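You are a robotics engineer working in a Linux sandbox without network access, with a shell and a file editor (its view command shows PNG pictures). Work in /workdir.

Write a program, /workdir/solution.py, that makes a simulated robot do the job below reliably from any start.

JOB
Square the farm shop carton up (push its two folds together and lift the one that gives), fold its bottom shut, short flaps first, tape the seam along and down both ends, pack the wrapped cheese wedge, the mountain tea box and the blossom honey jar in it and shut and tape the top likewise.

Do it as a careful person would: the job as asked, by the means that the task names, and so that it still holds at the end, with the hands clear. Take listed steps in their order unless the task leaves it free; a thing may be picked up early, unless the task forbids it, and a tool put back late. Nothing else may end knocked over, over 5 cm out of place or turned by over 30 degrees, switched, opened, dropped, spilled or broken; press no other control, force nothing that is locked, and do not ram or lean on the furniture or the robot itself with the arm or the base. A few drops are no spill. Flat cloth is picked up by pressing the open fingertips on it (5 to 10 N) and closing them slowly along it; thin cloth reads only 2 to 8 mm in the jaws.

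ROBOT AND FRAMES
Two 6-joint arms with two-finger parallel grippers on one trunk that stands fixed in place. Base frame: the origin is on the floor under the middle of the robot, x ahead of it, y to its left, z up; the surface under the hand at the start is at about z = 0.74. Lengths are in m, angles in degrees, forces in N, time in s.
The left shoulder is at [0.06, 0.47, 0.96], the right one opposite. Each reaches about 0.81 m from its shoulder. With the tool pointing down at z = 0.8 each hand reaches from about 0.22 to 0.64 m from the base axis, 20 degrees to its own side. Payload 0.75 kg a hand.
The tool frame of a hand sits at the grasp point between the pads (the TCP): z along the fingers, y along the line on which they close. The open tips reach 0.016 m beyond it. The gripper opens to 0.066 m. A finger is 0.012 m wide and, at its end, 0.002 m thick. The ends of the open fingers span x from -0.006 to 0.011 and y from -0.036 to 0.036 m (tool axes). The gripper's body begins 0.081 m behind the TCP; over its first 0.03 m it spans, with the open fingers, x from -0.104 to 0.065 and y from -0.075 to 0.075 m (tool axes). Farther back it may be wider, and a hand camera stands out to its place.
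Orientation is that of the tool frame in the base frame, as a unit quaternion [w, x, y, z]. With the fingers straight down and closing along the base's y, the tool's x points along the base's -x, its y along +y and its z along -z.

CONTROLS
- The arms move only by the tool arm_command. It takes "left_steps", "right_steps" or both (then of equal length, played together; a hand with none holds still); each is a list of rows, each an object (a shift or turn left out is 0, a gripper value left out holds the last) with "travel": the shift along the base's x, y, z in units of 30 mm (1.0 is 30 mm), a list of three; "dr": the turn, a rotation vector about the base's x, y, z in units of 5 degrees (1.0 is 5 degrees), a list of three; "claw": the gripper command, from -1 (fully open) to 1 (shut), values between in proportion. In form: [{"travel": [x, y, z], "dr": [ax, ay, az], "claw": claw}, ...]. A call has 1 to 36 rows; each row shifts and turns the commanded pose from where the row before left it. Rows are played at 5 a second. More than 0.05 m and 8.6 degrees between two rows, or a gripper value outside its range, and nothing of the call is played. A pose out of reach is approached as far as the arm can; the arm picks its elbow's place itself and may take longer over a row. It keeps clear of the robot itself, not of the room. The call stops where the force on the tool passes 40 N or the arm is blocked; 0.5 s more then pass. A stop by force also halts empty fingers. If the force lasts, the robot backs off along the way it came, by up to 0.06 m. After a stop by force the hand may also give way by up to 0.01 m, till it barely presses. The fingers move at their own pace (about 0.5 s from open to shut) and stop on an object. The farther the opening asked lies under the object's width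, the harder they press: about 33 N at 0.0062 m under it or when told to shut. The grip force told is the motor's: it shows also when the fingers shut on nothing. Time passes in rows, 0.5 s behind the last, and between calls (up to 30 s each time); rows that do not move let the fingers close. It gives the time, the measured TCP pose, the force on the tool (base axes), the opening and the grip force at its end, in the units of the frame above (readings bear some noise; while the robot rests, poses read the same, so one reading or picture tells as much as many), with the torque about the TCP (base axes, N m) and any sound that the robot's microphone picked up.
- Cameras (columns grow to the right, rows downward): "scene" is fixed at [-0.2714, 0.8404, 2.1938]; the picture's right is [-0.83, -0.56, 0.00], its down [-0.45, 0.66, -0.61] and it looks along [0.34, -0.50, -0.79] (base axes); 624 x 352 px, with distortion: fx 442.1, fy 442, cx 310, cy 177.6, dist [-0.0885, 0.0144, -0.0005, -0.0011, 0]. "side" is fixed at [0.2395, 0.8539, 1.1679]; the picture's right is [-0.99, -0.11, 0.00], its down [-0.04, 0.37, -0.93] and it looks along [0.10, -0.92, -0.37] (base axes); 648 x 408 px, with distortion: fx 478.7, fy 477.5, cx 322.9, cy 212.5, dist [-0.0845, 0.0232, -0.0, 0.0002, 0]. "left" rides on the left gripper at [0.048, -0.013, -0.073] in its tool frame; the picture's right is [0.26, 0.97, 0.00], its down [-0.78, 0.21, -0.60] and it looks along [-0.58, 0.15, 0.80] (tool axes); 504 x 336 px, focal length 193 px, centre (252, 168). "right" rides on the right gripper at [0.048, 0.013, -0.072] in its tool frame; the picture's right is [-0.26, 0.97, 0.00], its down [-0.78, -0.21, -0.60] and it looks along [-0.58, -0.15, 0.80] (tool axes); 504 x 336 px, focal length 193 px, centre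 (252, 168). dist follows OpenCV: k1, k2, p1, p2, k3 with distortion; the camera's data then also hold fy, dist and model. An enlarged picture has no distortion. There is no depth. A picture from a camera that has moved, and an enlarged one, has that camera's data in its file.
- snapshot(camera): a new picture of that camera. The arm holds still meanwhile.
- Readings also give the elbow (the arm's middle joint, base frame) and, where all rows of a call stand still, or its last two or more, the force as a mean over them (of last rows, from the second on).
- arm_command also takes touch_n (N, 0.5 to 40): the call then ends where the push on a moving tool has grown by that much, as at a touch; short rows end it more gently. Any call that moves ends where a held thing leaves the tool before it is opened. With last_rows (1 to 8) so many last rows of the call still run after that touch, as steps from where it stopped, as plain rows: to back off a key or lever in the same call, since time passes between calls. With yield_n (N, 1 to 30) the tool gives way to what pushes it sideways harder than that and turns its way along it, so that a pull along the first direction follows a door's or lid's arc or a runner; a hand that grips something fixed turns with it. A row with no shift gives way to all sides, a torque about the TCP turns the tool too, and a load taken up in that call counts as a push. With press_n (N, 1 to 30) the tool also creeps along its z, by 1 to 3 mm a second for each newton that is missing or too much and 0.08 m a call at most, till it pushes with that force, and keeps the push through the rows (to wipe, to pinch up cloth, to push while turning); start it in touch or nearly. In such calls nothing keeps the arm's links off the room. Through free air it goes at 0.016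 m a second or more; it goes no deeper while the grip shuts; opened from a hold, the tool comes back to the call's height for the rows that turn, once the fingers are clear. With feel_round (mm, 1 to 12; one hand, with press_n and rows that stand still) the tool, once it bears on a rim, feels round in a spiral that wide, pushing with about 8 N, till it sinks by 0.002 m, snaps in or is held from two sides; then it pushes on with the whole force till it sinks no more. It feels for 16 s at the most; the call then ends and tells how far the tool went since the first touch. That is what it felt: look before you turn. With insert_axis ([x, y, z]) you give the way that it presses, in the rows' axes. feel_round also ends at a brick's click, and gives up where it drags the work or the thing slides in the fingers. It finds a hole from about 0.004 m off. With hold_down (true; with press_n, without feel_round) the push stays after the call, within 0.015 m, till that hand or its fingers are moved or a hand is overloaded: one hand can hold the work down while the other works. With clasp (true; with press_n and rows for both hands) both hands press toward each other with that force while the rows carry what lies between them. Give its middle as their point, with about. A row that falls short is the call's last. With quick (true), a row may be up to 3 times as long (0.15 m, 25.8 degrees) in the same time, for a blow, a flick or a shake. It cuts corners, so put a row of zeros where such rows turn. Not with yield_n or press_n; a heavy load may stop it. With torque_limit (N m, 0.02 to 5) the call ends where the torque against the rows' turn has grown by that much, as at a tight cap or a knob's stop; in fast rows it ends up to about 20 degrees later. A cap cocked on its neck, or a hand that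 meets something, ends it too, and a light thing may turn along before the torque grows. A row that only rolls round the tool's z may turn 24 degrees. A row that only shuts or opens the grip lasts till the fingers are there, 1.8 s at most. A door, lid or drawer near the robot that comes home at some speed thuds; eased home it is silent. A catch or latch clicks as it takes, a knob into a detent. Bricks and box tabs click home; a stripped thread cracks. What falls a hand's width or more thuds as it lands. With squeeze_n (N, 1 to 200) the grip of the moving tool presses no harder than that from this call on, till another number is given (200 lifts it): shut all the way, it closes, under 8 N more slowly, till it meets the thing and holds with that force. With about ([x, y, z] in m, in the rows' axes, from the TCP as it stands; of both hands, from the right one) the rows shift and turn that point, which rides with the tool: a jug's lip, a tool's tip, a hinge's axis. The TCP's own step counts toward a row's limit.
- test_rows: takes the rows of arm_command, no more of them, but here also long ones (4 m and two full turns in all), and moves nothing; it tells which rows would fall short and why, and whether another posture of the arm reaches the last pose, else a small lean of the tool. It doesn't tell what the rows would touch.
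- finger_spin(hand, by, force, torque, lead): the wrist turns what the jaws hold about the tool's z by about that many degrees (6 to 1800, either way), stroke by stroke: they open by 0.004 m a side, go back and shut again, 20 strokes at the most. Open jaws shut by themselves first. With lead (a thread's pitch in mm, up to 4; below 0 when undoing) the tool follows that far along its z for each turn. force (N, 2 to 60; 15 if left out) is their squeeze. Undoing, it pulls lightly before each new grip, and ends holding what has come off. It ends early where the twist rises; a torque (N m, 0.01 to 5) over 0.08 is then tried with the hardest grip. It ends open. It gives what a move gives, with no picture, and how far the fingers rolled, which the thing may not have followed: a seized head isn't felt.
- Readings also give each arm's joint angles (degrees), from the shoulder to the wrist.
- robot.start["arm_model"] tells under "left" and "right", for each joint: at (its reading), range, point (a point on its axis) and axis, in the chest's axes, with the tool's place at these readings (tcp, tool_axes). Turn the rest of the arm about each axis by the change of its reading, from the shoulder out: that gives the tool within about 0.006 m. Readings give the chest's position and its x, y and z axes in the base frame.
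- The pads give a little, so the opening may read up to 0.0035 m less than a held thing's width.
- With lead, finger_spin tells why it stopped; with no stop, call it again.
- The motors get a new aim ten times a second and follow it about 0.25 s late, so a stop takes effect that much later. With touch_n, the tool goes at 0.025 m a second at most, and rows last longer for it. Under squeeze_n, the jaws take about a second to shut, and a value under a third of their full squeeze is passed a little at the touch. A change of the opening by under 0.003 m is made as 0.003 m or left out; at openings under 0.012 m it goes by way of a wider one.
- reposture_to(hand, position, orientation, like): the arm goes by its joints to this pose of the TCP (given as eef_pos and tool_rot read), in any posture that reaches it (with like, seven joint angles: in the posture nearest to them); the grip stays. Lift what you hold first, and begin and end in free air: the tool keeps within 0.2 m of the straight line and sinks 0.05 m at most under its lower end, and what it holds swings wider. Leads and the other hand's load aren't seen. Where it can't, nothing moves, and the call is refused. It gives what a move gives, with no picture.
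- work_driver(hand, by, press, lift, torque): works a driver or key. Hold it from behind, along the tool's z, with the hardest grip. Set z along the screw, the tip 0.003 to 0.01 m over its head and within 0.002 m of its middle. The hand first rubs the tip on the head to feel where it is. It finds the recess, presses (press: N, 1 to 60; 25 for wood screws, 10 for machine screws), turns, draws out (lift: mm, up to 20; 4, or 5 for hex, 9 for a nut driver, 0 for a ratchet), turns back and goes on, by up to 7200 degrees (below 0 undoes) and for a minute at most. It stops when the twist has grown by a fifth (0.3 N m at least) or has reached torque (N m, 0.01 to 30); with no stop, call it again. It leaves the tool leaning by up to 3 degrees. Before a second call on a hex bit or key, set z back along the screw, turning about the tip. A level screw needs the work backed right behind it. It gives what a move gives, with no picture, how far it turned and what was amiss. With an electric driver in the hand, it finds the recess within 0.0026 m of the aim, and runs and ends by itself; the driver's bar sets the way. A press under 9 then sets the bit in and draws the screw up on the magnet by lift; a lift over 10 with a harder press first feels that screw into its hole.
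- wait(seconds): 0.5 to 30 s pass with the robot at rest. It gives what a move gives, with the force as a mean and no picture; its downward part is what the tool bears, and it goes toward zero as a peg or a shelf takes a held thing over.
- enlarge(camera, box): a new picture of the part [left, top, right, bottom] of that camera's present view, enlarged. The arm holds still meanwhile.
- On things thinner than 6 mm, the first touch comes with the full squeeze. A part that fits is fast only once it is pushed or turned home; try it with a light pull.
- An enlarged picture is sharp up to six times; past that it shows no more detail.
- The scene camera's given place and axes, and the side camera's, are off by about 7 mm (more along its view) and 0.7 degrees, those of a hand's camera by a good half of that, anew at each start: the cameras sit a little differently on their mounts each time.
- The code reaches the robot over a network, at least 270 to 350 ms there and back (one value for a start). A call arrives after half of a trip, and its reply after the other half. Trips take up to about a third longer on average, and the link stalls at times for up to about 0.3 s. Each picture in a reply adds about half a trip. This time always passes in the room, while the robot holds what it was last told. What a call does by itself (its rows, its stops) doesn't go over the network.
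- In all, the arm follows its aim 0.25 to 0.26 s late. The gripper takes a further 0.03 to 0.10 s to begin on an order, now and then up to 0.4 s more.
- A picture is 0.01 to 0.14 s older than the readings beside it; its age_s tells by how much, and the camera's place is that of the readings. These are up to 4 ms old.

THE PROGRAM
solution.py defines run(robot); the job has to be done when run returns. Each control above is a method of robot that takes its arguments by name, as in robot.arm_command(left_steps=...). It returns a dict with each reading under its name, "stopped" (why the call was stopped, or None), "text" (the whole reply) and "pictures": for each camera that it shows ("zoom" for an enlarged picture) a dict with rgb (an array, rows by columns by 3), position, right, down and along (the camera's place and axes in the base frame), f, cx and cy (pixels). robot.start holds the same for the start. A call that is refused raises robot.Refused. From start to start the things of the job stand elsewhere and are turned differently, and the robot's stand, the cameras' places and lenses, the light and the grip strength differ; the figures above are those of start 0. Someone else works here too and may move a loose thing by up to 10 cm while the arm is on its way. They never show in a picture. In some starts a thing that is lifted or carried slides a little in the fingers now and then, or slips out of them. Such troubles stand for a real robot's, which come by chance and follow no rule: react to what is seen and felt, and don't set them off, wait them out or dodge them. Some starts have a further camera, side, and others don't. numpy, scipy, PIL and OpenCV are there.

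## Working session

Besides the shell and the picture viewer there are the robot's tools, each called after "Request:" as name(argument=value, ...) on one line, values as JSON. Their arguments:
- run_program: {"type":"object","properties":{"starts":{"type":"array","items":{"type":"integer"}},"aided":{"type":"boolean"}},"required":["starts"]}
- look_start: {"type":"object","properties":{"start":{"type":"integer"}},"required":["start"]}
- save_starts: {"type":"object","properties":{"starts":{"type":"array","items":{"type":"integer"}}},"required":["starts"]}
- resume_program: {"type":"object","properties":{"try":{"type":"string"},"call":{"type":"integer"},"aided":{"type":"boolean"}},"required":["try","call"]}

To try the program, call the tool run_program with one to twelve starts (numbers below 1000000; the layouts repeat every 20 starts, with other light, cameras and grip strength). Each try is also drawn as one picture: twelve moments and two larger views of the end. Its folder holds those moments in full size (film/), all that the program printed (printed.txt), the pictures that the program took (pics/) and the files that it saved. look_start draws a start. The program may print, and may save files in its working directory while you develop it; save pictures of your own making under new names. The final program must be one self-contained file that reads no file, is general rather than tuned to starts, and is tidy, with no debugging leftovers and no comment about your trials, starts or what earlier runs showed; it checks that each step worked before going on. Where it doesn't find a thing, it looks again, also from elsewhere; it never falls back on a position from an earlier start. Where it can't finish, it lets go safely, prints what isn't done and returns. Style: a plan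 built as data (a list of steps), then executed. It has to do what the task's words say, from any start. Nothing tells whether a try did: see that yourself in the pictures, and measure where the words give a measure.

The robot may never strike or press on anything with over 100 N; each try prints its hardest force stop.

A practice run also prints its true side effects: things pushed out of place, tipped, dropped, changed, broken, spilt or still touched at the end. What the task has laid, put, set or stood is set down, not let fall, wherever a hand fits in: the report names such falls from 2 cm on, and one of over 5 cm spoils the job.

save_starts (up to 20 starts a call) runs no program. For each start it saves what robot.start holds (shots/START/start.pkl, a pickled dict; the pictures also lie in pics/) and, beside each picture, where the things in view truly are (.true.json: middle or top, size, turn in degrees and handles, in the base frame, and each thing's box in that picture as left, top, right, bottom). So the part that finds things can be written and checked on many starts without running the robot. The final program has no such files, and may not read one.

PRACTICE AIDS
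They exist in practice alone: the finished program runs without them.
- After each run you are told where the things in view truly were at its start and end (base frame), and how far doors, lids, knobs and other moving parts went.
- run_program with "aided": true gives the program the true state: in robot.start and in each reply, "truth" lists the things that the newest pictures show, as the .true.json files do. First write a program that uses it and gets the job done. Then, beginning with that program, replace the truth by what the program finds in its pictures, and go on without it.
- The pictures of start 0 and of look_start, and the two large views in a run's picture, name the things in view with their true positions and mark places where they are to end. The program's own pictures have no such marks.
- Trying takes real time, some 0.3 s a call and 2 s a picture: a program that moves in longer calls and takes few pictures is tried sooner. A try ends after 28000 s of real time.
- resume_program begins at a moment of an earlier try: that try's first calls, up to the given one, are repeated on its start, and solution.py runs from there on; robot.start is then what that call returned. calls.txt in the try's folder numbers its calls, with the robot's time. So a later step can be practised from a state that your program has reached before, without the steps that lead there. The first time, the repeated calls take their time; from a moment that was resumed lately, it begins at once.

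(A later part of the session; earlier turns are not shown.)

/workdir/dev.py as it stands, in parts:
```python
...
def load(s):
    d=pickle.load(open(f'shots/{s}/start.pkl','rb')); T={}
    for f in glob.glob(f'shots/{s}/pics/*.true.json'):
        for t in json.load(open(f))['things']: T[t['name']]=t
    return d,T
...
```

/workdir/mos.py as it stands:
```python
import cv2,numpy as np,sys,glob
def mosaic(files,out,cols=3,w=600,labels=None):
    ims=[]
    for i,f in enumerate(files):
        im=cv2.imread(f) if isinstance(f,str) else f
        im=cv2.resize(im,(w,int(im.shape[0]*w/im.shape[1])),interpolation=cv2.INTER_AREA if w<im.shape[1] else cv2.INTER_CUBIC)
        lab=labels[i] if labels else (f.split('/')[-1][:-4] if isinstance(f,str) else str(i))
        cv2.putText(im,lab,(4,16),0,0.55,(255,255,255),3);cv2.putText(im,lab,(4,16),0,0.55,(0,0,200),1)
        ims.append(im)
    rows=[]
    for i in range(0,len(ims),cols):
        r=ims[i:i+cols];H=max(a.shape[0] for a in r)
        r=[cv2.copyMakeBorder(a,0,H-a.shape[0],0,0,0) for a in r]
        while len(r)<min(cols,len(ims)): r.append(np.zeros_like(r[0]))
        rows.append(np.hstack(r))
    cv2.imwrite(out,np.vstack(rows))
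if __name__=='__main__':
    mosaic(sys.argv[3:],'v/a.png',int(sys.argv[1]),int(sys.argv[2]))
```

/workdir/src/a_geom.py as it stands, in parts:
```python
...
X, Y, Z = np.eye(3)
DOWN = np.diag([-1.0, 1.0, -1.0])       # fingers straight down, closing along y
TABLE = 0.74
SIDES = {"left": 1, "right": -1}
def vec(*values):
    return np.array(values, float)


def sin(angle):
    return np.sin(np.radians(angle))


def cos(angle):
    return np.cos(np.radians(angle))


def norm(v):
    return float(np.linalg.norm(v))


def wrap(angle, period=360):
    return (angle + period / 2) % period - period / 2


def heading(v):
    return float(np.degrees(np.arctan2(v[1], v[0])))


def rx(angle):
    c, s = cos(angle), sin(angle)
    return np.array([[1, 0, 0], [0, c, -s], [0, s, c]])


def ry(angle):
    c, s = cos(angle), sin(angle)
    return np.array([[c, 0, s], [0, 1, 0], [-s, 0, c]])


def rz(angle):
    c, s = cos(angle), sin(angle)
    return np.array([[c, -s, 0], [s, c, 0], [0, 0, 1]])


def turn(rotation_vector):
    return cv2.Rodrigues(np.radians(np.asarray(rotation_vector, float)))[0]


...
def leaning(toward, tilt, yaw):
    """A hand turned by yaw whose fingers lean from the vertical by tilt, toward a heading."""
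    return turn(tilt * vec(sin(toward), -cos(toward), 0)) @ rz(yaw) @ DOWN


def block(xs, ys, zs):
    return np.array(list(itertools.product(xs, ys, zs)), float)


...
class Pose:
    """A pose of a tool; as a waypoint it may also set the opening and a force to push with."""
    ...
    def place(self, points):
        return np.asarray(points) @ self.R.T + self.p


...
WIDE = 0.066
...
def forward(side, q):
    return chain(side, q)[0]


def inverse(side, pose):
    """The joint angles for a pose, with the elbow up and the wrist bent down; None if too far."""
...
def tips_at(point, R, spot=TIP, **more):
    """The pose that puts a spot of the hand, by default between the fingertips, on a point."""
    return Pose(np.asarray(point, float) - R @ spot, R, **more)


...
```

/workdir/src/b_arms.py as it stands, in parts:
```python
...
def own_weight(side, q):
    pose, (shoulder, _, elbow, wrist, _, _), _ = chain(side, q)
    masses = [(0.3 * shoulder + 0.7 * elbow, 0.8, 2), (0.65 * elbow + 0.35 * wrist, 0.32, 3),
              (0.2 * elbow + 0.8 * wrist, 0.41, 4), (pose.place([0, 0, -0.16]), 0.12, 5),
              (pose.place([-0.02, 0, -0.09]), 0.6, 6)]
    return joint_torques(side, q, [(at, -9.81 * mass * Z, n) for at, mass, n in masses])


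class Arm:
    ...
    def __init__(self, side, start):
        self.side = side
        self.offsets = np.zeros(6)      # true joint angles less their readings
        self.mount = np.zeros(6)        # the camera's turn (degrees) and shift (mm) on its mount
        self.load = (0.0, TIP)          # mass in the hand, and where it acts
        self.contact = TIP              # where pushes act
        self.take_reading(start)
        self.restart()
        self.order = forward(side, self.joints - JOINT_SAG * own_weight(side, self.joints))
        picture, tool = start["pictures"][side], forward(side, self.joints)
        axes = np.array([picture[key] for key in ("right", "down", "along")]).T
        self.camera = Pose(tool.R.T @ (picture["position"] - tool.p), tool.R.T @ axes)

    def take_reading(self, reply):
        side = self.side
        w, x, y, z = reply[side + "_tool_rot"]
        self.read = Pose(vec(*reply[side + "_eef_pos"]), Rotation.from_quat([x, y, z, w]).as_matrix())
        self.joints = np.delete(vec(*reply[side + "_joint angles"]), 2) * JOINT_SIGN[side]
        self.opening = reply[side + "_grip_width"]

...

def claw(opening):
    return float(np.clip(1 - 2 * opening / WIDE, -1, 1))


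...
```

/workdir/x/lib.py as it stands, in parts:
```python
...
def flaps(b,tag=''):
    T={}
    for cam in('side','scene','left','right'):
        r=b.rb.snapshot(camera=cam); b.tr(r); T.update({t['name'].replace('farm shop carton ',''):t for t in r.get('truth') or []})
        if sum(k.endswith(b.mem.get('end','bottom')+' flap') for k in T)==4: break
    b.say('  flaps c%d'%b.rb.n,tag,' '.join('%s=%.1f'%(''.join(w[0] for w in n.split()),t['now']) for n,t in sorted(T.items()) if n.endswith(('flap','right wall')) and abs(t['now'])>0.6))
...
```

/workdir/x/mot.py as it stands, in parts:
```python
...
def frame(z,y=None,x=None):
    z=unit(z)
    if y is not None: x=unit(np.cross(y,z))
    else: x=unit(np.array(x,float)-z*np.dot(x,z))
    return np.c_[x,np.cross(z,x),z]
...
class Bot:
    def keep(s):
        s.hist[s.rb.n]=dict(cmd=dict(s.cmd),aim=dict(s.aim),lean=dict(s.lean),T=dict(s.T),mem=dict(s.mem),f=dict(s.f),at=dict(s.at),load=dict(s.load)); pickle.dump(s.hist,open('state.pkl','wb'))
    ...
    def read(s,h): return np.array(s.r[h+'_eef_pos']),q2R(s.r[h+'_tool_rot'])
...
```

View /workdir/v/a.png

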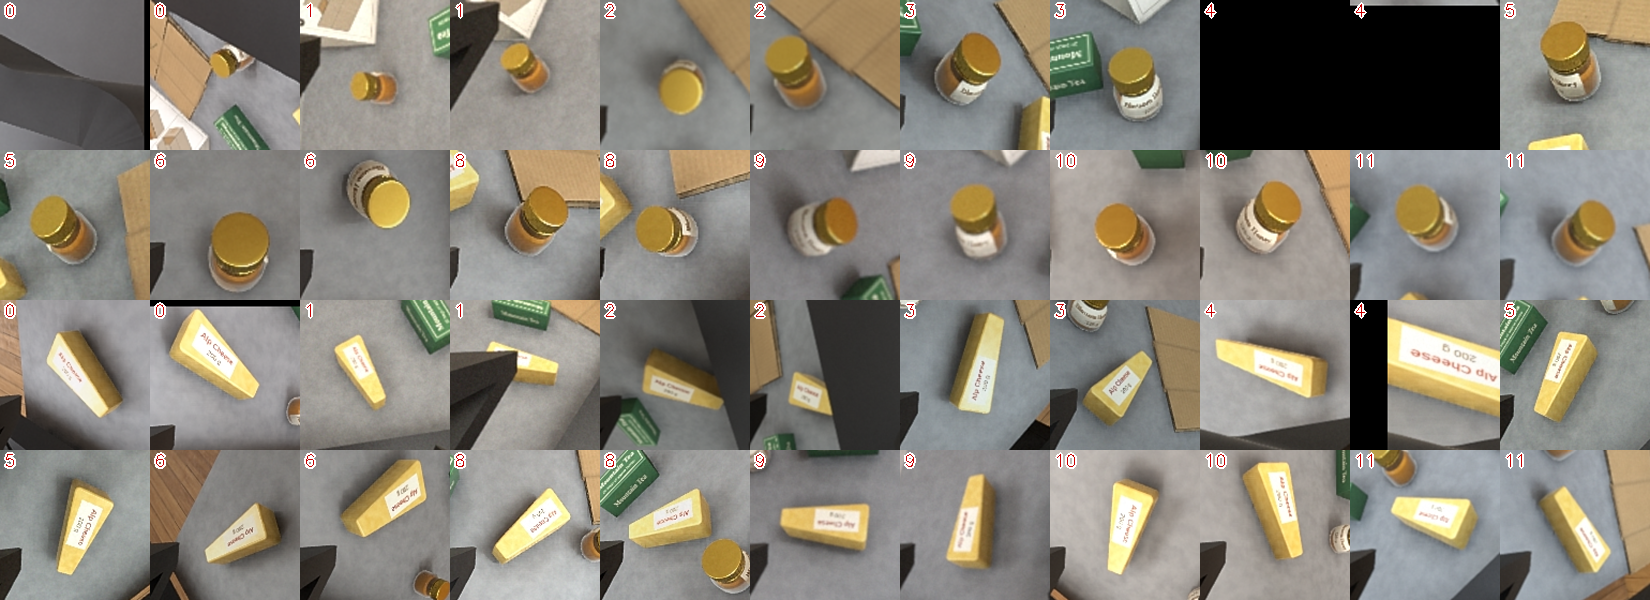

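```bash
cd /workdir; cat > src/c_vision.py <<'E'

# ---------------------------------------------------------------------------------------------
# Seeing: pictures, and fitting a thing's outline to them
# ---------------------------------------------------------------------------------------------

COLOURS = {     # ranges of hue (degrees) and saturation
    "card": ((20, 42), (0.2, 0.6)),
    "yellow": ((39, 66), (0.2, 0.78)),
    "gold": ((27, 58), (0.56, 1)),
    "green": ((95, 175), (0.18, 1)),
    "red": ((-15, 14), (0.4, 1)),
    "tape": ((17, 42), (0.58, 1))}
PLATFORM = block([-0.2, 0.19], [-0.66, 0.66], [0.79, 0.835])


class View:
    """A picture from a hand camera, with its colours made neutral and the robot masked out."""

    def __init__(self, arm, picture):
        self.arm, self.joints = arm, arm.joints
        self.on_hand = mounting(arm, picture)
        self.focal, self.centre = picture["f"], vec(picture["cx"], picture["cy"])
        rgb = cv2.GaussianBlur(picture["rgb"].astype(np.float32), (0, 0), 0.6) + 1
        tints = (rgb / rgb.mean(2, keepdims=True))[(rgb.min(2) > 50) & (rgb.max(2) < 235)][::7]
        cast = np.ones(3)
        for within in (0.2, 0.1, 0.05):
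            cast = np.median(np.r_[[cast], tints[np.abs(tints - cast).max(1) < within]], axis=0)
        rgb = (rgb / cast).astype(np.float32)
        hue, self.saturation, self.value = cv2.split(cv2.cvtColor(rgb, cv2.COLOR_RGB2HSV))
        self.hue, self.chroma = wrap(hue), rgb - rgb.mean(2, keepdims=True)
        self.glare = picture["rgb"][..., :2].min(2) > 225
        finger = np.r_[block([-0.006, 0.011], [-0.003, 0.005], [0.018]),
                       block([-0.028, 0.028], [0.003, 0.029], [-0.045])] + Y * arm.opening / 2
        self.known = (self.value > 35) & ((self.value > 70) | (self.saturation > 0.3))
        for solid in (self.tool().place(finger), self.tool().place(finger * (1, -1, 1)), PLATFORM):
            self.known &= ~self.cover([solid])
        self.maps = {}

    def tool(self, offsets=None):
        return forward(self.arm.side, self.joints + (self.arm.offsets if offsets is None else offsets))

    def camera(self, errors=None):
        """The camera's true pose, given the joints' offsets and the errors of its mount."""
        errors = np.r_[self.arm.offsets, self.arm.mount] if errors is None else errors
        tool = self.tool(errors[:6])
        return Pose(tool.place(self.on_hand.p + errors[9:] / 1000), tool.R @ turn(errors[6:9]) @ self.on_hand.R)

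    def project(self, points, camera=None):
        camera = camera or self.camera()
        local = (points - camera.p) @ camera.R
        return self.centre + self.focal * local[..., :2] / np.maximum(local[..., 2:], 0.005)

    def on_level(self, pixel, height):
        """The point at a given height that a pixel shows."""
        camera = self.camera()
        ray = camera.R @ np.r_[(pixel - self.centre) / self.focal, 1]
        return camera.p + ray * (height - camera.p[2]) / min(ray[2], -0.01)

    def cover(self, solids, camera=None):
        """The pixels that convex solids cover."""
        camera = camera or self.camera()
        mask = np.zeros(self.value.shape, np.uint8)
        for corners in solids:
            depth = (corners - camera.p) @ camera.R[:, 2] - 0.005
            cuts = [a + (b - a) * da / (da - db) for a, da in zip(corners[depth > 0], depth[depth > 0])
                    for b, db in zip(corners[depth <= 0], depth[depth <= 0])]
            if depth.max() > 0:
                pixels = self.project(np.array([*corners[depth > 0], *cuts]), camera)
                cv2.fillConvexPoly(mask, cv2.convexHull(np.int32(pixels * 4)), 1, shift=2)
        return mask > 0

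    def evidence(self, colour):
        """For each pixel 1 where it has the colour, -1 where it has not and 0 where it is hidden."""
        if colour not in self.maps:
            hues, saturations = COLOURS[colour]
            mask = ((hues[0] < self.hue) & (self.hue < hues[1])
                    & (saturations[0] < self.saturation) & (self.saturation <= saturations[1]))
            mask = cv2.medianBlur(mask.astype(np.uint8), 3)
            self.maps[colour] = (2.0 * mask - 1).astype(np.float32) * self.known
        return self.maps[colour]


def sample(image, pixels):
    return map_coordinates(image, [pixels[..., 1], pixels[..., 0]], order=1)


def outline(view, parts, camera):
    """Points on the outline of convex parts: the two corners that each lies between, its share of
    the way from one to the other, its outward normal in the picture and its part's colour."""
    rows, first = [], 0
    covers = {colour: view.cover([c for other, c in parts if other == colour], camera).astype(np.float32)
              for colour in {colour for colour, _ in parts}}
    for colour, corners in parts:
        pixels = view.project(corners, camera)
        hull = cv2.convexHull(pixels.astype(np.float32), returnPoints=False)[:, 0]
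        ahead = (corners - camera.p) @ camera.R[:, 2] > 0.01
        for a, b in zip(hull, np.roll(hull, -1)):
            side = pixels[b] - pixels[a]
            count = min(int(norm(side) / 6 + 0.7), 60) * (ahead[a] and ahead[b])
            rows += [(first + a, first + b, (k + 0.5) / count, side[1] / norm(side), -side[0] / norm(side),
                      list(COLOURS).index(colour)) for k in range(count)]
        first += len(corners)
    rows = np.array(rows).reshape(-1, 6)
    beyond = view.project(points_of(rows, parts), camera) + 3 * rows[:, 3:5]
    for colour, cover in covers.items():
        rows[(rows[:, 5] == list(COLOURS).index(colour)) & (sample(cover, beyond) > 0.5), 5] = -1
    return rows[rows[:, 5] >= 0]


def points_of(rows, parts):
    corners = np.concatenate([corners for _, corners in parts])
    a, b, share = corners[rows[:, 0].astype(int)], corners[rows[:, 1].astype(int)], rows[:, 2:3]
    return a + (b - a) * share


def match_edges(view, parts, camera, reach):
    """The outline's points that have an edge of their colour within reach (pixels), where those
    edges lie, and how many points are in plain sight."""
    rows = outline(view, parts, camera)
    pixels, normals = view.project(points_of(rows, parts), camera), rows[:, 3:5]
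    steps = np.arange(-reach - 3, reach + 4)
    lines = pixels[:, None] + steps[:, None] * normals[:, None]
    profile = np.zeros(lines.shape[:2])
    for k in np.unique(rows[:, 5]):
        profile[rows[:, 5] == k] = sample(view.evidence(list(COLOURS)[int(k)]), lines[rows[:, 5] == k])
    pairs = (profile[:, 1:] + profile[:, :-1]) / 2
    strength = np.minimum(pairs[:, :-5], -pairs[:, 5:])
    best = (np.minimum(strength, 0.7) - 0.2 * np.abs(steps[3:-3]) / reach).argmax(1)
    found = strength[np.arange(len(rows)), best] > 0.5
    near = steps[3:-3][best, None] + np.arange(-3.5, 3.6, 0.5)
    lines = pixels[:, None] + near[..., None] * normals[:, None]
    tones = np.stack([sample(view.chroma[..., k], lines) for k in range(3)], axis=2)
    change = np.linalg.norm(tones[:, 2:] - tones[:, :-2], axis=2)
    weight = np.maximum(change - 0.5 * change.max(1, keepdims=True, initial=0), 0) + 1e-9
    edges = pixels + normals * ((weight * near[:, 1:-1]).sum(1) / weight.sum(1))[:, None]
    in_sight = np.abs(profile[:, [reach, -reach - 1]]).min(1) > 0.9
    return rows[found], edges[found], int((in_sight | found).sum())


@dataclass
class Fit:
    values: np.ndarray
    matched: np.ndarray     # by view: points of the outline that lie on an edge
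    in_sight: np.ndarray    # by view: points of the outline that are not hidden

    @property
    def support(self):
        return self.matched.sum() / (self.in_sight.sum() + 10)


def fit_outline(views, shape, guess, spread, reaches=(14, 7, 3), cameras=None):
    """Adjusts the values of shape(values), a list of (colour, corners), till its outline lies on
    the views' edges. spread says how far each value is likely to be from its guess."""
    fixed = [view.camera() for view in views]
    cameras = cameras or (lambda _: fixed)
    guess, spread = np.asarray(guess, float), np.asarray(spread, float)

    def misses(scaled):
        values = guess + scaled * spread
        parts = shape(values)
        return [((view.project(points_of(rows, parts), camera) - edges) * rows[:, 3:5]).sum(1)
                for view, camera, (rows, edges, _) in zip(views, cameras(values), matches)]

    def costs(scaled):
        pixels = np.concatenate(misses(scaled))
        return np.r_[pixels / (1 + (pixels / slack) ** 2) ** 0.35, 2 * scaled]

    scaled = np.zeros(len(guess))
    for reach in reaches:
        values, slack = guess + scaled * spread, reach / 3
        parts = shape(values)
        matches = [match_edges(view, parts, camera, reach) for view, camera in zip(views, cameras(values))]
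        scaled = least_squares(costs, scaled, max_nfev=5).x
    return Fit(guess + scaled * spread, np.array([(np.abs(m) < 1.5).sum() for m in misses(scaled)]),
               np.array([count for _, _, count in matches]))


def overlap(views, parts):
    """How well the parts cover pixels of their colours, from -1 to 1."""
    score = area = 0
    for view in views:
        camera = view.camera()
        for colour in {colour for colour, _ in parts}:
            cover = view.cover([c for other, c in parts if other == colour], camera)
            score, area = score + view.evidence(colour)[cover].sum(), area + cover.sum()
    return score / (area + 100)


def blobs(view, colour, height):
    """Where over the table the larger patches of a colour lie, if they are at a given height."""
    _, _, stats, middles = cv2.connectedComponentsWithStats((view.evidence(colour) > 0).astype(np.uint8))
    order = [k for k in np.argsort(-stats[:, 4]) if k and stats[k, 4] > 60]
    spots = [view.on_level(middles[k], height) for k in order]
    return [spot[:2] for spot in spots if 0.15 < spot[0] < 0.8 and -0.9 < spot[1] < 0.55][:5]


# ---------------------------------------------------------------------------------------------
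# The things of the job
# ---------------------------------------------------------------------------------------------

LENGTH, WIDTH, FLAP, BOARD = 0.22, 0.15, 0.075, 0.003       # the carton's inner measures
LONG_HINGE, SHORT_HINGE = 0.051, 0.047                      # from its middle along its height
FLAT = 2.3                                                  # its corner's angle while it lies flat
LYING = np.array([Y, Z, X]).T


def carton_parts(frame, corner, upper=(0, 0, 0, 0), lower=0):
    """The carton's walls and flaps. The frame's x is along its length and z toward the upper flaps,
    whose angles are given in the order -y, +x, +y, -x; corner is the angle between its walls."""
    across = vec(-cos(corner), sin(corner), 0) * WIDTH / 2
    posts = [s * X * LENGTH / 2 + t * across for s, t in ((-1, -1), (1, -1), (1, 1), (-1, 1))]
    solids = []
    for k, angle in enumerate(upper):
        start, end = posts[k], posts[(k + 1) % 4]
        length, hinge = norm(end - start), (LONG_HINGE, SHORT_HINGE)[k % 2]
        wall = Pose(start, rz(heading(end - start)))
        solids.append(wall.place(block([0, length], [-BOARD, 0], [-hinge, hinge])))
        flap = block([SLOT[k % 2], length - SLOT[k % 2]], [-BOARD / 2, BOARD / 2], [0, FLAP])
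        for end, fold in ((1, angle), (-1, lower)):
            solids.append(wall.place((flap @ rx(fold) + vec(0, -BOARD / 2, hinge)) * (1, 1, end)))
    return [("card", frame.place(solid)) for solid in solids]


SLOT = [0.002, 0.003]


def lying_frame(x, y, yaw, corner=FLAT):
    return Pose(vec(x, y, TABLE + BOARD + sin(corner) * WIDTH / 2), rz(yaw) @ LYING)


def flat_carton(values):
    return carton_parts(lying_frame(*values), FLAT)


def on_table(*parts):
    return lambda values: [(colour, Pose(vec(*values[:2], TABLE), rz(values[2])).place(corners))
                           for colour, corners in parts]


# ---------------------------------------------------------------------------------------------
# Choosing where to look from
# ---------------------------------------------------------------------------------------------

GAZE = ry(-16)                          # its z is the middle of what a hand camera sees past the fingers
PARK = {side: Pose(vec(0.3, 0.42 * s, 1.06), rz(-10 * s) @ DOWN, WIDE) for side, s in SIDES.items()}
E
python3 - <<'E'
s=open('/workdir/src/b_arms.py').read()
old=s[s.index('        picture, tool = start["pictures"][side]'):s.index('    def take_reading')]
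s=s.replace(old,'        self.camera = mounting(self, start["pictures"][side])\n\n')
s=s.replace('''def claw(opening):''','''def mounting(arm, picture):
    """The pose of a hand's camera in its tool frame."""
    tool = forward(arm.side, arm.joints)
    axes = Rotation.from_matrix(np.array([picture[key] for key in ("right", "down", "along")]).T)
    return Pose(tool.R.T @ (picture["position"] - tool.p), tool.R.T @ axes.as_matrix())


def claw(opening):''')
open('/workdir/src/b_arms.py','w').write(s)
E
cat > vd.py <<'E'
import pickle,cv2,numpy as np,glob,types,time,sys
from mos import mosaic
np.set_printoptions(precision=2,suppress=True,linewidth=200)
S=types.ModuleType('S'); sys.modules['S']=S; exec(''.join(open(f).read() for f in sorted(glob.glob('/workdir/src/[a-e]_*.py'))),S.__dict__)
def recs(run):
    out=[]
    with open(glob.glob(f'runs/{run}')[0]+'/views.pkl','rb') as f:
        while True:
            try: r=pickle.load(f)
            except EOFError: break
            r['pic']['rgb']=cv2.imdecode(np.frombuffer(r['png'],np.uint8),1); out.append(r)
    return out
def arms(): return {s:types.SimpleNamespace(side=s,offsets=np.zeros(6),mount=np.zeros(6)) for s in S.SIDES}
def mkview(r,A,own=False):
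    a=A[r['side']]; p=r['pic']; a.opening=r['opening']
    if own: a.offsets,a.mount=r['offsets'],r['mount']
    if 'joints' in r: a.joints=r['joints']
    else:
        R=np.array([p['right'],p['down'],p['along']]).T@r['camera'][1].T; a.joints=S.inverse(a.side,S.Pose(np.array(p['position'])-R@r['camera'][0],R))
    v=S.View(a,p); v.rec=r; return v
def show(v,parts=None,colour=None,sc=1,reach=3):
    im=v.rec['pic']['rgb'][:,:,::-1].copy()
    if colour:
        e=v.evidence(colour); im[e==0]=im[e==0]//2+(60,0,0); im[e>0]=im[e>0]//2+(0,110,0)
    im=cv2.resize(im,None,fx=sc,fy=sc,interpolation=cv2.INTER_CUBIC)
    if parts is not None:
        for p in v.project(S.points_of(S.outline(v,parts,v.camera()),parts)): cv2.circle(im,tuple(np.int32(np.clip((p+.5)*sc-.5,-1e4,1e4)*4)),4,(255,0,255),-1,shift=2)
        for p in S.match_edges(v,parts,v.camera(),reach)[1]: cv2.circle(im,tuple(np.int32(((p+.5)*sc-.5)*4)),3,(0,255,255),-1,shift=2)
    return im
def truth(R):
    T={}
    for r in R: T.update(r['truth'])
    return T
E
cat > t1.py <<'E'
from vd import *
import multiprocessing as mp
def cal(views,A,guess,sp,reaches=(40,25,15,8,4,3,3)):
    def cams(x): return [v.camera(x[3:15] if v.arm.side=='left' else x[15:27]) for v in views]
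    pri=[3,1,1,3,3,3,.5,.5,.5,4,4,4]
    f=S.fit_outline(views,lambda x:S.flat_carton(x[:3]),np.r_[guess,np.zeros(24)],np.r_[sp,pri,pri],reaches,cams)
    for s,e in(('left',f.values[3:15]),('right',f.values[15:])): A[s].offsets,A[s].mount=e[:6],e[6:]
    return f
def job(s):
    R=recs('048_start%d'%s); T=truth(R); t=T['farm shop carton']; c=np.array(t['centre'])+S.rz(t['yaw'])@S.X*.075; g=np.r_[c[:2],t['yaw']+90]
    A=arms(); t0=time.time(); V=[mkview(r,A) for r in R if r['tag']=='cal']; t1=time.time(); f=cal(V,A,g+[.02,-.02,4],[.05,.05,10])
    if s==8: mosaic([show(v,S.flat_carton(f.values[:3]),'card') for v in V[1::3]],'v/a.png',3,504)
    return s,f,g,t1-t0,time.time()-t1
if __name__=='__main__':
  out={}
  for s,f,g,a,b in mp.Pool(2).imap(job,range(12)):
    print(s,'err',(f.values[:3]-g)*[1000,1000,1],'sup %.2f'%f.support,'L',f.values[3:9],'R',f.values[15:21],'t %.1f %.1f'%(a,b),'min',np.sort(f.matched/(f.in_sight+1))[:3]); out[s]=f.values
  pickle.dump(out,open('v/cal48.pkl','wb'))
E
OMP_NUM_THREADS=1 python3 t1.py
```

```text
0 err [-4.54  0.37  0.16] sup 0.94 L [-0.03  0.22  0.1   0.8   1.87  0.94] R [-0.21  0.01  0.37  0.77  0.34 -0.59] t 1.1 3.6 min [0.79 0.84 0.87]
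1 err [-6.06 -4.41 -1.02] sup 0.90 L [-1.01  0.09 -0.02  0.85 -1.68  1.39] R [-0.09  0.38 -0.12 -2.45  2.09 -4.55] t 1.1 3.6 min [0.46 0.73 0.83]
2 err [ 4.25  0.22 -0.2 ] sup 0.89 L [-1.27  0.61 -0.68  3.01 -1.98  1.83] R [-2.77 -0.36 -0.    6.48  0.27  0.75] t 1.0 3.6 min [0.53 0.82 0.82]
3 err [0.94 3.56 0.72] sup 0.87 L [ 0.28  0.35 -0.35  0.43  1.63 -1.54] R [ 0.44 -0.21  0.12  0.92 -0.11 -2.77] t 1.0 3.6 min [0.7  0.7  0.75]
4 err [ 3.24 -0.7   0.67] sup 0.89 L [ 0.13  0.11 -0.2   0.11  0.13 -4.41] R [-0.36  0.32 -0.08  0.54 -0.83  0.01] t 0.9 3.6 min [0.66 0.68 0.73]
5 err [ 5.61  0.48 -0.31] sup 0.90 L [-0.31  0.36 -0.19  1.16 -1.67  1.4 ] R [-0.26  0.03  0.05  0.77 -1.2   4.43] t 0.9 3.7 min [0.58 0.75 0.76]
6 err [-3.04  6.71  1.11] sup 0.92 L [-0.71  0.52 -0.21  4.02  2.9   1.73] R [ 1.68  0.2  -0.01 -1.81 -1.23 -3.38] t 1.0 3.8 min [0.8  0.84 0.84]
7 err [ 3.61 -5.95 -0.89] sup 0.93 L [-0.42  0.27  0.08 -0.46 -3.23  0.01] R [-1.19  0.13  0.16  0.11  0.09  0.1 ] t 1.0 3.7 min [0.84 0.87 0.88]
8 err [8.04 1.21 0.6 ] sup 0.92 L [ 0.31  0.05  0.19 -0.21 -1.69  1.96] R [ 2.15 -0.13  0.08 -4.26 -2.35  2.19] t 0.9 4.0 min [0.79 0.84 0.84]
9 err [2.46 0.61 0.75] sup 0.88 L [ 0.5   0.01  0.18 -0.53  0.17  2.13] R [ 1.1  -0.1   0.28 -2.48 -0.79  4.56] t 0.9 3.7 min [0.74 0.76 0.77]
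10 err [5.44 3.7  0.25] sup 0.92 L [-0.06  0.07  0.16  2.03  0.13  0.16] R [-1.19 -0.34  0.23  4.08 -2.04  1.33] t 1.0 3.8 min [0.83 0.83 0.84]
11 err [ 0.77 -0.8  -0.32] sup 0.77 L [ 0.8   0.03  0.14 -1.75  0.14  1.14] R [ 0.65  0.11 -0.02 -2.34 -0.09 -2.13] t 1.0 3.7 min [0.56 0.63 0.65]
```

View /workdir/v/a.png

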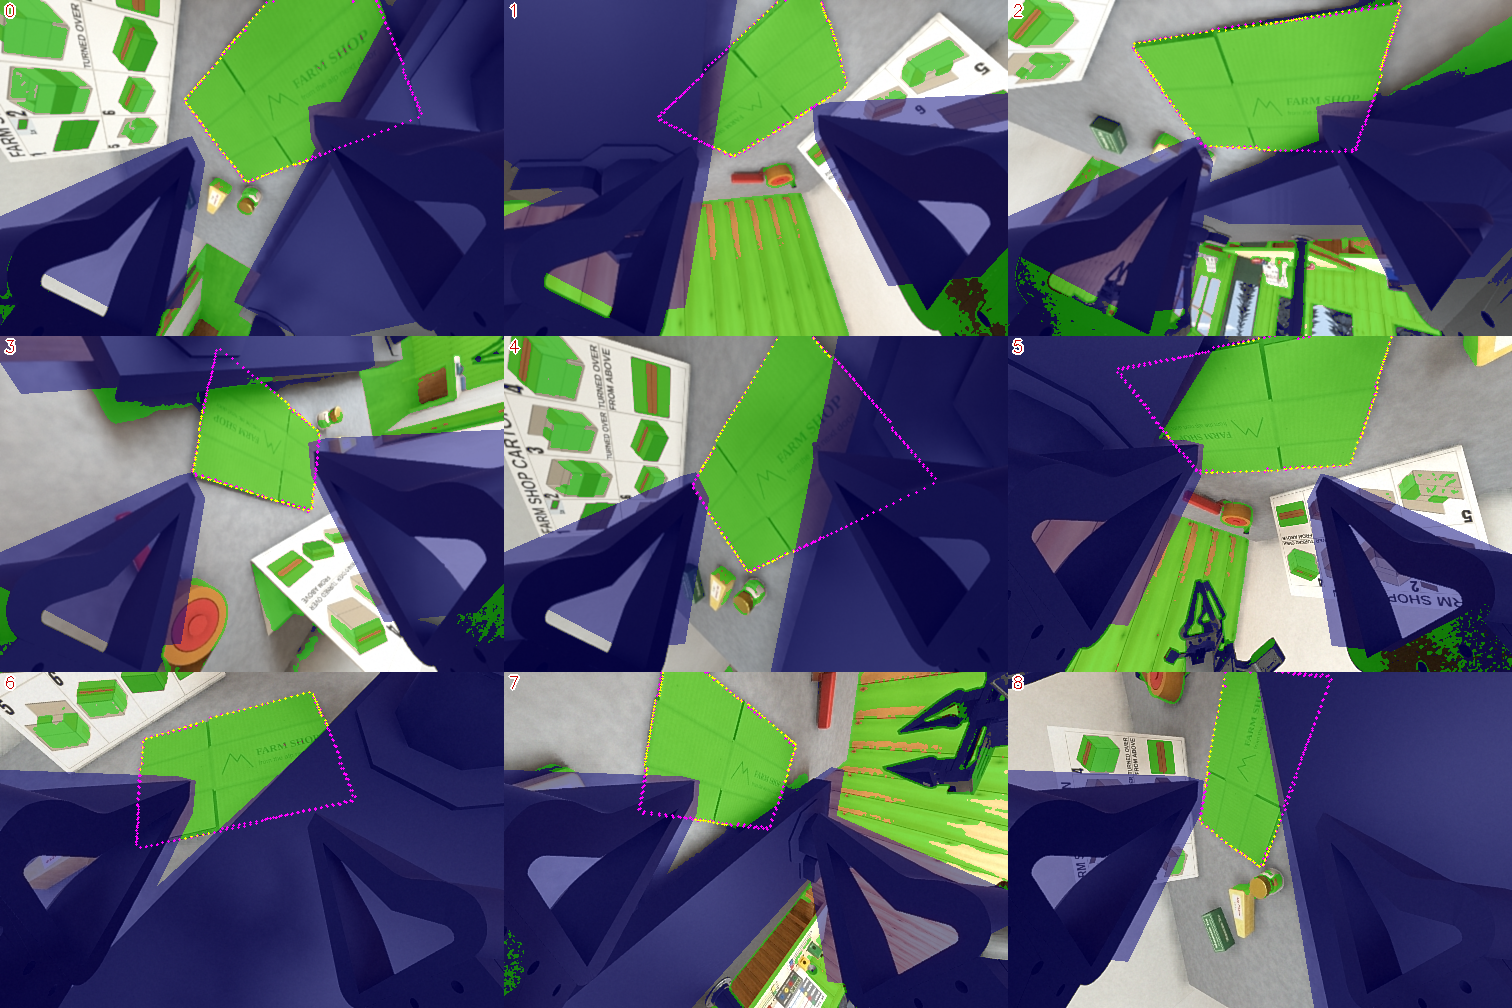

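```bash
cd /workdir; cat > t2.py <<'E'
from vd import *
import multiprocessing as mp
from scipy.optimize import least_squares
C=pickle.load(open('v/cal48.pkl','rb'))
def prep(s):
    R=recs('048_start%d'%s); T=truth(R); t=T['farm shop carton']; c=np.array(t['centre'])+S.rz(t['yaw'])@S.X*.075; g=np.r_[c[:2],t['yaw']+90]
    A=arms(); x=C[s]
    for k,e in(('left',x[3:15]),('right',x[15:])): A[k].offsets,A[k].mount=e[:6],e[6:]
    V=[mkview(r,A) for r in R if r['tag']=='cal']; parts=S.flat_carton(x[:3]); F=S.lying_frame(*x[:3]); D=[]; prev={}
    for v in V:
        rows,edges,n=S.match_edges(v,parts,v.camera(),3); P=(S.points_of(rows,parts)-F.p)@F.R; sd=v.arm.side
        D.append(dict(side=sd,q=v.joints,P=P,e=edges,n=rows[:,3:5],on=(v.on_hand.p,v.on_hand.R),part=rows[:,0]//8,g=S.own_weight(sd,v.joints),d=np.sign(v.joints-prev.get(sd,v.joints)))); prev[sd]=v.joints
    return g,D
if __name__=='__main__': pickle.dump(dict(enumerate(mp.Pool(2).map(prep,range(12)))),open('v/m48.pkl','wb'))
E
OMP_NUM_THREADS=1 python3 t2.py; cat > t3.py <<'E'
from vd import *
import multiprocessing as mp
from scipy.optimize import least_squares
C=pickle.load(open('v/cal48.pkl','rb')); M=pickle.load(open('v/m48.pkl','rb'))
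EX={'dim':[2,2,2,2,1,1],'grav':[.3]*12,'dir':[.3]*12,'lens':[.01,2,2,.02]*2,'z':[2],'gain':[.01]*12}
def job(a):
    s,use=a; g,D=M[s]; pri=[3,1,1,3,3,3,.5,.5,.5,4,4,4]; sp=np.r_[.05,.05,10,pri,pri,*[EX[k] for k in use]]; x0=np.r_[C[s],np.zeros(len(sp)-27)]; mid=np.r_[g,np.zeros(len(sp)-3)]
    def res(x):
        ex={};i=27
        for k in use: ex[k]=x[i:i+len(EX[k])]; i+=len(EX[k])
        F=S.lying_frame(*x[:3]); out=[]
        if 'z' in ex: F=F+S.Z*ex['z'][0]/1000
        for d in D:
            L=d['side']=='left'; e=x[3:15] if L else x[15:27]; q=d['q']+e[:6]; P=d['P'].copy(); o=0 if L else 6
            if 'grav' in ex: q=q+ex['grav'][o:o+6]*d['g']
            if 'dir' in ex: q=q+ex['dir'][o:o+6]*d['d']
            if 'gain' in ex: q=q+ex['gain'][o:o+6]*(d['q']-[0,10,90,0,70,0])
            if 'dim' in ex:
                m=ex['dim']/1000; lg=(d['part']//3)%2==0; ez=np.abs(P[:,2])>.118; fl=d['part']%3>0
                P[:,2]+=np.sign(P[:,2])*ez*np.where(lg,m[0],m[1]); ex_=(np.abs(P[:,0])>.175)&~ez; P[:,0]+=np.sign(P[:,0])*ex_*np.where(fl,np.where(lg,m[2],m[3]),m[4]); P[:,1]*=1+m[5]*100
            t=S.forward(d['side'],q); cp=t.place(d['on'][0]+e[9:]/1000); cR=t.R@S.turn(e[6:9])@d['on'][1]; X=(F.place(P)-cp)@cR; u=X[:,:2]/X[:,2:]
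            if 'lens' in ex: l=ex['lens'][:4] if L else ex['lens'][4:]; u=u*(1+l[0]+l[3]*(u**2).sum(1,keepdims=True))+l[1:3]/193
            out.append(((u*193+(252,168)-d['e'])*d['n']).sum(1))
        return np.concatenate(out)
    def f(y): r=res(mid+y*sp); return np.r_[r/(1+r*r)**.35,2*y]
    x=mid+sp*least_squares(f,(x0-mid)/sp,max_nfev=8).x; r=res(x)
    return np.median(np.abs(r)),(x[:3]-g)*[1000,1000,1],x[27:],x[9:15],x[21:27]
if __name__=='__main__':
  for use in eval(sys.argv[1]):
    o=mp.Pool(2).map(job,[(s,use) for s in range(12)]); E=np.array([k[1] for k in o]); X=np.array([k[2] for k in o])
    print(use,'res %.3f'%np.mean([k[0] for k in o]),'pos mean',E.mean(0),'sd',E.std(0),'\n   mean',X.mean(0).round(3).tolist(),'\n   sd  ',X.std(0).round(3).tolist(),'\n   mount',np.mean([np.r_[k[3],k[4]] for k in o],0),np.std([np.r_[k[3],k[4]] for k in o],0))
E
OMP_NUM_THREADS=1 python3 t3.py "[(),('dim',),('dim','lens'),('dim','lens','grav'),('dim','lens','dir'),('dim','lens','gain')]"
```

```text
() res 0.428 pos mean [1.69 0.47 0.13] sd [4.13 3.25 0.65] 
   mean [] 
   sd   [] 
   mount [-0.06 -0.13  0.02 -0.27  0.    0.7  -0.16  0.   -0.01  1.    1.21  0.96] [0.17 0.21 0.03 1.38 3.09 3.6  0.17 0.31 0.09 2.62 2.44 3.39]
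('dim',) res 0.332 pos mean [ 1.51  1.43 -0.05] sd [4.19 3.05 0.62] 
   mean [0.271, 1.542, -0.769, 0.417, 0.918, -2.969] 
   sd   [0.362, 0.534, 0.294, 0.189, 0.206, 0.343] 
   mount [-0.12 -0.2   0.02  0.43  0.01 -0.83 -0.25  0.03  0.    1.14  0.89  0.64] [0.18 0.22 0.04 1.14 3.2  3.44 0.2  0.31 0.09 2.2  2.3  3.23]
('dim', 'lens') res 0.323 pos mean [ 1.47  1.44 -0.06] sd [4.18 3.1  0.62] 
   mean [0.133, 1.495, -0.875, 0.304, 0.786, -3.076, 0.003, -0.475, 0.557, -0.004, 0.001, -0.73, 0.025, -0.002] 
   sd   [0.368, 0.57, 0.348, 0.254, 0.257, 0.299, 0.002, 0.211, 0.549, 0.004, 0.004, 0.578, 0.488, 0.004] 
   mount [-0.05 -0.31  0.03  0.14 -0.   -1.18 -0.09  0.06  0.01  1.04  0.91  0.76] [0.15 0.14 0.04 1.32 3.17 2.86 0.24 0.25 0.09 2.05 2.17 3.17]
('dim', 'lens', 'grav') res 0.302 pos mean [ 1.7   1.8  -0.03] sd [3.92 2.8  0.57] 
   mean [0.263, 1.663, -0.686, 0.468, 0.954, -3.289, 0.003, -0.464, 0.526, -0.004, -0.0, -0.744, 0.077, -0.002, 0.0, 0.006, -0.004, 0.084, -0.017, 0.015, 0.0, -0.039, -0.01, 0.088, -0.007, 0.009] 
   sd   [0.356, 0.536, 0.254, 0.206, 0.184, 0.351, 0.002, 0.212, 0.535, 0.004, 0.002, 0.54, 0.631, 0.003, 0.0, 0.019, 0.048, 0.102, 0.088, 0.026, 0.0, 0.028, 0.05, 0.187, 0.191, 0.023] 
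   mount [-0.06 -0.31  0.03  0.11  0.03 -1.07 -0.08  0.03  0.01  0.99  0.89  1.37] [0.15 0.14 0.04 1.32 3.15 2.25 0.24 0.24 0.08 2.14 2.14 2.93]
('dim', 'lens', 'dir') res 0.308 pos mean [ 1.52  1.72 -0.01] sd [3.95 3.19 0.6 ] 
   mean [0.193, 1.57, -0.798, 0.359, 0.847, -3.172, 0.003, -0.466, 0.487, -0.004, 0.0, -0.771, -0.037, -0.002, 0.002, 0.001, 0.002, -0.015, 0.007, -0.013, -0.01, 0.009, 0.005, -0.012, -0.016, 0.023] 
   sd   [0.385, 0.562, 0.309, 0.214, 0.237, 0.29, 0.002, 0.211, 0.462, 0.003, 0.003, 0.477, 0.523, 0.003, 0.013, 0.012, 0.018, 0.023, 0.02, 0.031, 0.042, 0.066, 0.034, 0.018, 0.026, 0.045] 
   mount [-0.04 -0.31  0.03  0.21  0.01 -1.17 -0.07  0.08  0.    1.03  1.02  1.02] [0.15 0.13 0.04 1.28 3.2  3.01 0.22 0.24 0.09 2.12 2.2  3.14]
('dim', 'lens', 'gain') res 0.297 pos mean [1.44 2.77 0.07] sd [3.46 3.14 0.56] 
   mean [0.321, 1.76, -0.66, 0.485, 0.978, -3.451, 0.002, -0.529, 0.545, -0.005, 0.0, -0.826, 0.133, -0.002, 0.0, 0.0, -0.0, -0.001, 0.001, -0.0, 0.001, -0.001, 0.003, -0.0, 0.001, -0.0] 
   sd   [0.367, 0.547, 0.25, 0.193, 0.175, 0.305, 0.001, 0.219, 0.55, 0.003, 0.002, 0.472, 0.547, 0.003, 0.002, 0.001, 0.001, 0.001, 0.001, 0.0, 0.001, 0.005, 0.002, 0.002, 0.002, 0.0] 
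   mount [-0.03 -0.31  0.02  0.04  0.12 -1.68 -0.08  0.02  0.01  1.07  0.8   1.76] [0.17 0.14 0.04 1.34 3.23 2.1  0.22 0.24 0.08 2.05 2.08 3.07]
```

```bash
cd /workdir; cat > t4.py <<'E'
from vd import *
import multiprocessing as mp
from scipy.optimize import least_squares
C=pickle.load(open('v/cal48.pkl','rb')); M=pickle.load(open('v/m48.pkl','rb'))
DIM=np.array([.2,1.5,-.8,.35,.85,-3])/1000
def solve(s,keep,fix=False,pri=[3,.4,.3,3,3,3,.35,.35,.35,3,3,3],w=2):
    g,D=M[s]; D=[d for i,d in enumerate(D) if keep(i,d)]; sp=np.r_[([.05,.05,10],[.0001,.0001,.1])[fix],pri,pri]; x0=C[s].copy(); mid=np.r_[g,np.zeros(24)]
    if fix: x0[:3]=g
    PP=[]
    for d in D:
        P=d['P'].copy(); m=DIM; lg=(d['part']//3)%2==0; ez=np.abs(P[:,2])>.118; fl=d['part']%3>0
        P[:,2]+=np.sign(P[:,2])*ez*np.where(lg,m[0],m[1]); ex_=(np.abs(P[:,0])>.175)&~ez; P[:,0]+=np.sign(P[:,0])*ex_*np.where(fl,np.where(lg,m[2],m[3]),m[4]); P[:,1]*=1+m[5]*100; PP.append(P)
    def res(x):
        F=S.lying_frame(*x[:3]); out=[]
        for d,P in zip(D,PP):
            e=x[3:15] if d['side']=='left' else x[15:27]; t=S.forward(d['side'],d['q']+e[:6]); X=(F.place(P)-t.place(d['on'][0]+e[9:]/1000))@(t.R@S.turn(e[6:9])@d['on'][1])
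            out.append(((X[:,:2]/X[:,2:]*193+(251.5,167.5)-d['e'])*d['n']).sum(1))
        return np.concatenate(out)
    def f(y): r=res(mid+y*sp); return np.r_[r/(1+r*r)**.35,w*y]
    x=mid+sp*least_squares(f,(x0-mid)/sp,max_nfev=10).x; return x,np.median(np.abs(res(x)))
def tips(x,g):
    out=[]
    for sd,e in(('left',x[3:9]),('right',x[15:21])):
        s=S.SIDES[sd]; P=S.tips_at([.38,.06*s-.03,.8],S.leaning(-90*s,20,0)); q=S.inverse(sd,P); t=S.forward(sd,q+e).place(S.TIP)
        out.append(np.r_[S.rz(g[2]-x[2])@(t-np.r_[x[:2],0])+np.r_[g[:2],0]]-P.place(S.TIP))
    return np.array(out).ravel()*1000
def job(s):
    g=M[s][0]; a,ra=solve(s,lambda i,d:True,True); b,rb=solve(s,lambda i,d:True); c,_=solve(s,lambda i,d:i%2==0); d,_=solve(s,lambda i,d:i%2==1)
    return '%d res %.3f %.3f'%(s,ra,rb),(b[:3]-g)*[1000,1000,1],tips(b,g)-tips(a,g),tips(c,g)-tips(d,g),np.r_[b[9:15],b[21:27]]
if __name__=='__main__':
    o=mp.Pool(2).map(job,range(12))
    for k in o: print(k[0],*[v.round(1) for v in k[1:]])
    print([np.sqrt(np.mean([k[i]**2 for k in o],0)) for i in(1,2,3)])
E
OMP_NUM_THREADS=1 python3 t4.py
```

```text
0 res 0.391 0.334 [-5.2  2.  -0. ] [ 2.  -2.6 -2.   0.3  0.7 -1.7] [-0.3 -0.2 -0.9 -0.5 -0.1 -0. ] [-0.1 -0.4  0.   0.3  0.   0.8 -0.1  0.1  0.  -2.  -1.8  5. ]
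1 res 0.475 0.334 [-6.4 -2.7 -1. ] [-3.7  0.7  0.1  0.6 -1.7 -2.2] [ 0.2  0.1 -0.3 -0.1  1.5 -0.4] [ 0.2  0.1 -0.  -0.5  5.3 -1.6 -0.2  0.2 -0.1  4.1  2.5 -2.1]
2 res 0.399 0.369 [ 4.1  1.  -0.4] [-2.4 -0.2  0.4 -1.7 -1.7  3.5] [ 0.9 -0.1 -0.5  1.1  0.6 -1.7] [ 0.  -0.4  0.   1.1  1.4 -2.7 -0.1 -0.  -0.   1.1  5.5 -2.8]
3 res 0.423 0.400 [0.3 4.3 0.5] [ 2.6 -2.8 -1.4 -0.9 -0.4  0.4] [-1.   0.8  0.9  0.5 -1.6  3. ] [ 0.3 -0.3 -0.  -1.8  0.8 -1.2 -0.2  0.  -0.1  1.7  3.1  1.8]
4 res 0.317 0.295 [2.5 0.4 0.7] [ 2.3 -0.1  0.3  1.1 -1.   2.1] [ 0.6 -0.2 -0.3  0.4 -0.2 -1. ] [ 0.  -0.   0.   2.2 -7.7 -0.3 -0.6 -0.2 -0.  -0.3  2.5  0.8]
5 res 0.441 0.345 [ 5.1  2.  -0.4] [-3.1  0.4 -0.3 -2.7 -1.1  2.9] [-0.2 -0.2  0.6  1.   0.4 -2.2] [-0.2 -0.4  0.   0.   0.6  6.  -0.3 -0.3  0.1  3.5 -0.7 -4. ]
6 res 0.436 0.356 [-2.9  7.4  0.9] [ 4.4 -3.4 -3.4 -1.2 -1.2  2.3] [-2.4 -0.1  0.4 -0.5 -1.   0.2] [ 0.1  0.1  0.   0.2 -1.2 -6.3  0.1  0.5 -0.  -1.5 -1.6  9. ]
7 res 0.366 0.361 [ 2.7 -4.6 -1. ] [-5.2  3.5  2.5  0.1  0.3 -0.8] [-0.7  1.5  0.8  1.5  0.9 -2.2] [ 0.  -0.1  0.   0.  -2.4  4.1 -0.1  0.7  0.   5.6  1.1  0.3]
8 res 0.474 0.300 [8.2 1.  0.5] [-0.7  1.4  0.6  1.5 -0.1  5.9] [-0.7  0.6  0.2  0.3  0.6 -0. ] [ 0.1  0.1  0.  -0.1  0.3 -2.5  0.2  0.6  0.  -0.4  1.9  3.5]
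9 res 0.352 0.317 [1.9 1.7 0.5] [ 1.7 -0.9 -0.4 -0.3 -0.4  1.4] [-0.9 -0.2 -0.  -0.6 -0.3  1.2] [-0.1 -0.2  0.  -0.1  2.2  1.7 -0.  -0.1  0.1 -0.  -1.9  2.1]
10 res 0.445 0.334 [4.6 4.7 0.1] [-0.7 -1.5 -1.  -2.4 -2.1  5.3] [ 0.7  0.7  0.5 -0.3  1.  -0.4] [-0.3 -0.  -0.  -1.5  1.1  2.9 -0.2 -0.   0.  -0.5  0.1 -1.9]
11 res 0.347 0.330 [ 0.6 -0.2 -0.5] [-2.6  0.7  0.2 -1.1  0.2  0.1] [ 0.2 -0.3  0.2  0.2 -0.2 -0.9] [-0.1  0.   0.   2.6 -1.6 -2.  -0.1  0.2 -0.1  1.9  3.6  1.3]
[array([4.33, 3.38, 0.63]), array([2.9 , 1.93, 1.46, 1.4 , 1.11, 2.94]), array([0.94, 0.6 , 0.54, 0.7 , 0.83, 1.44])]
```

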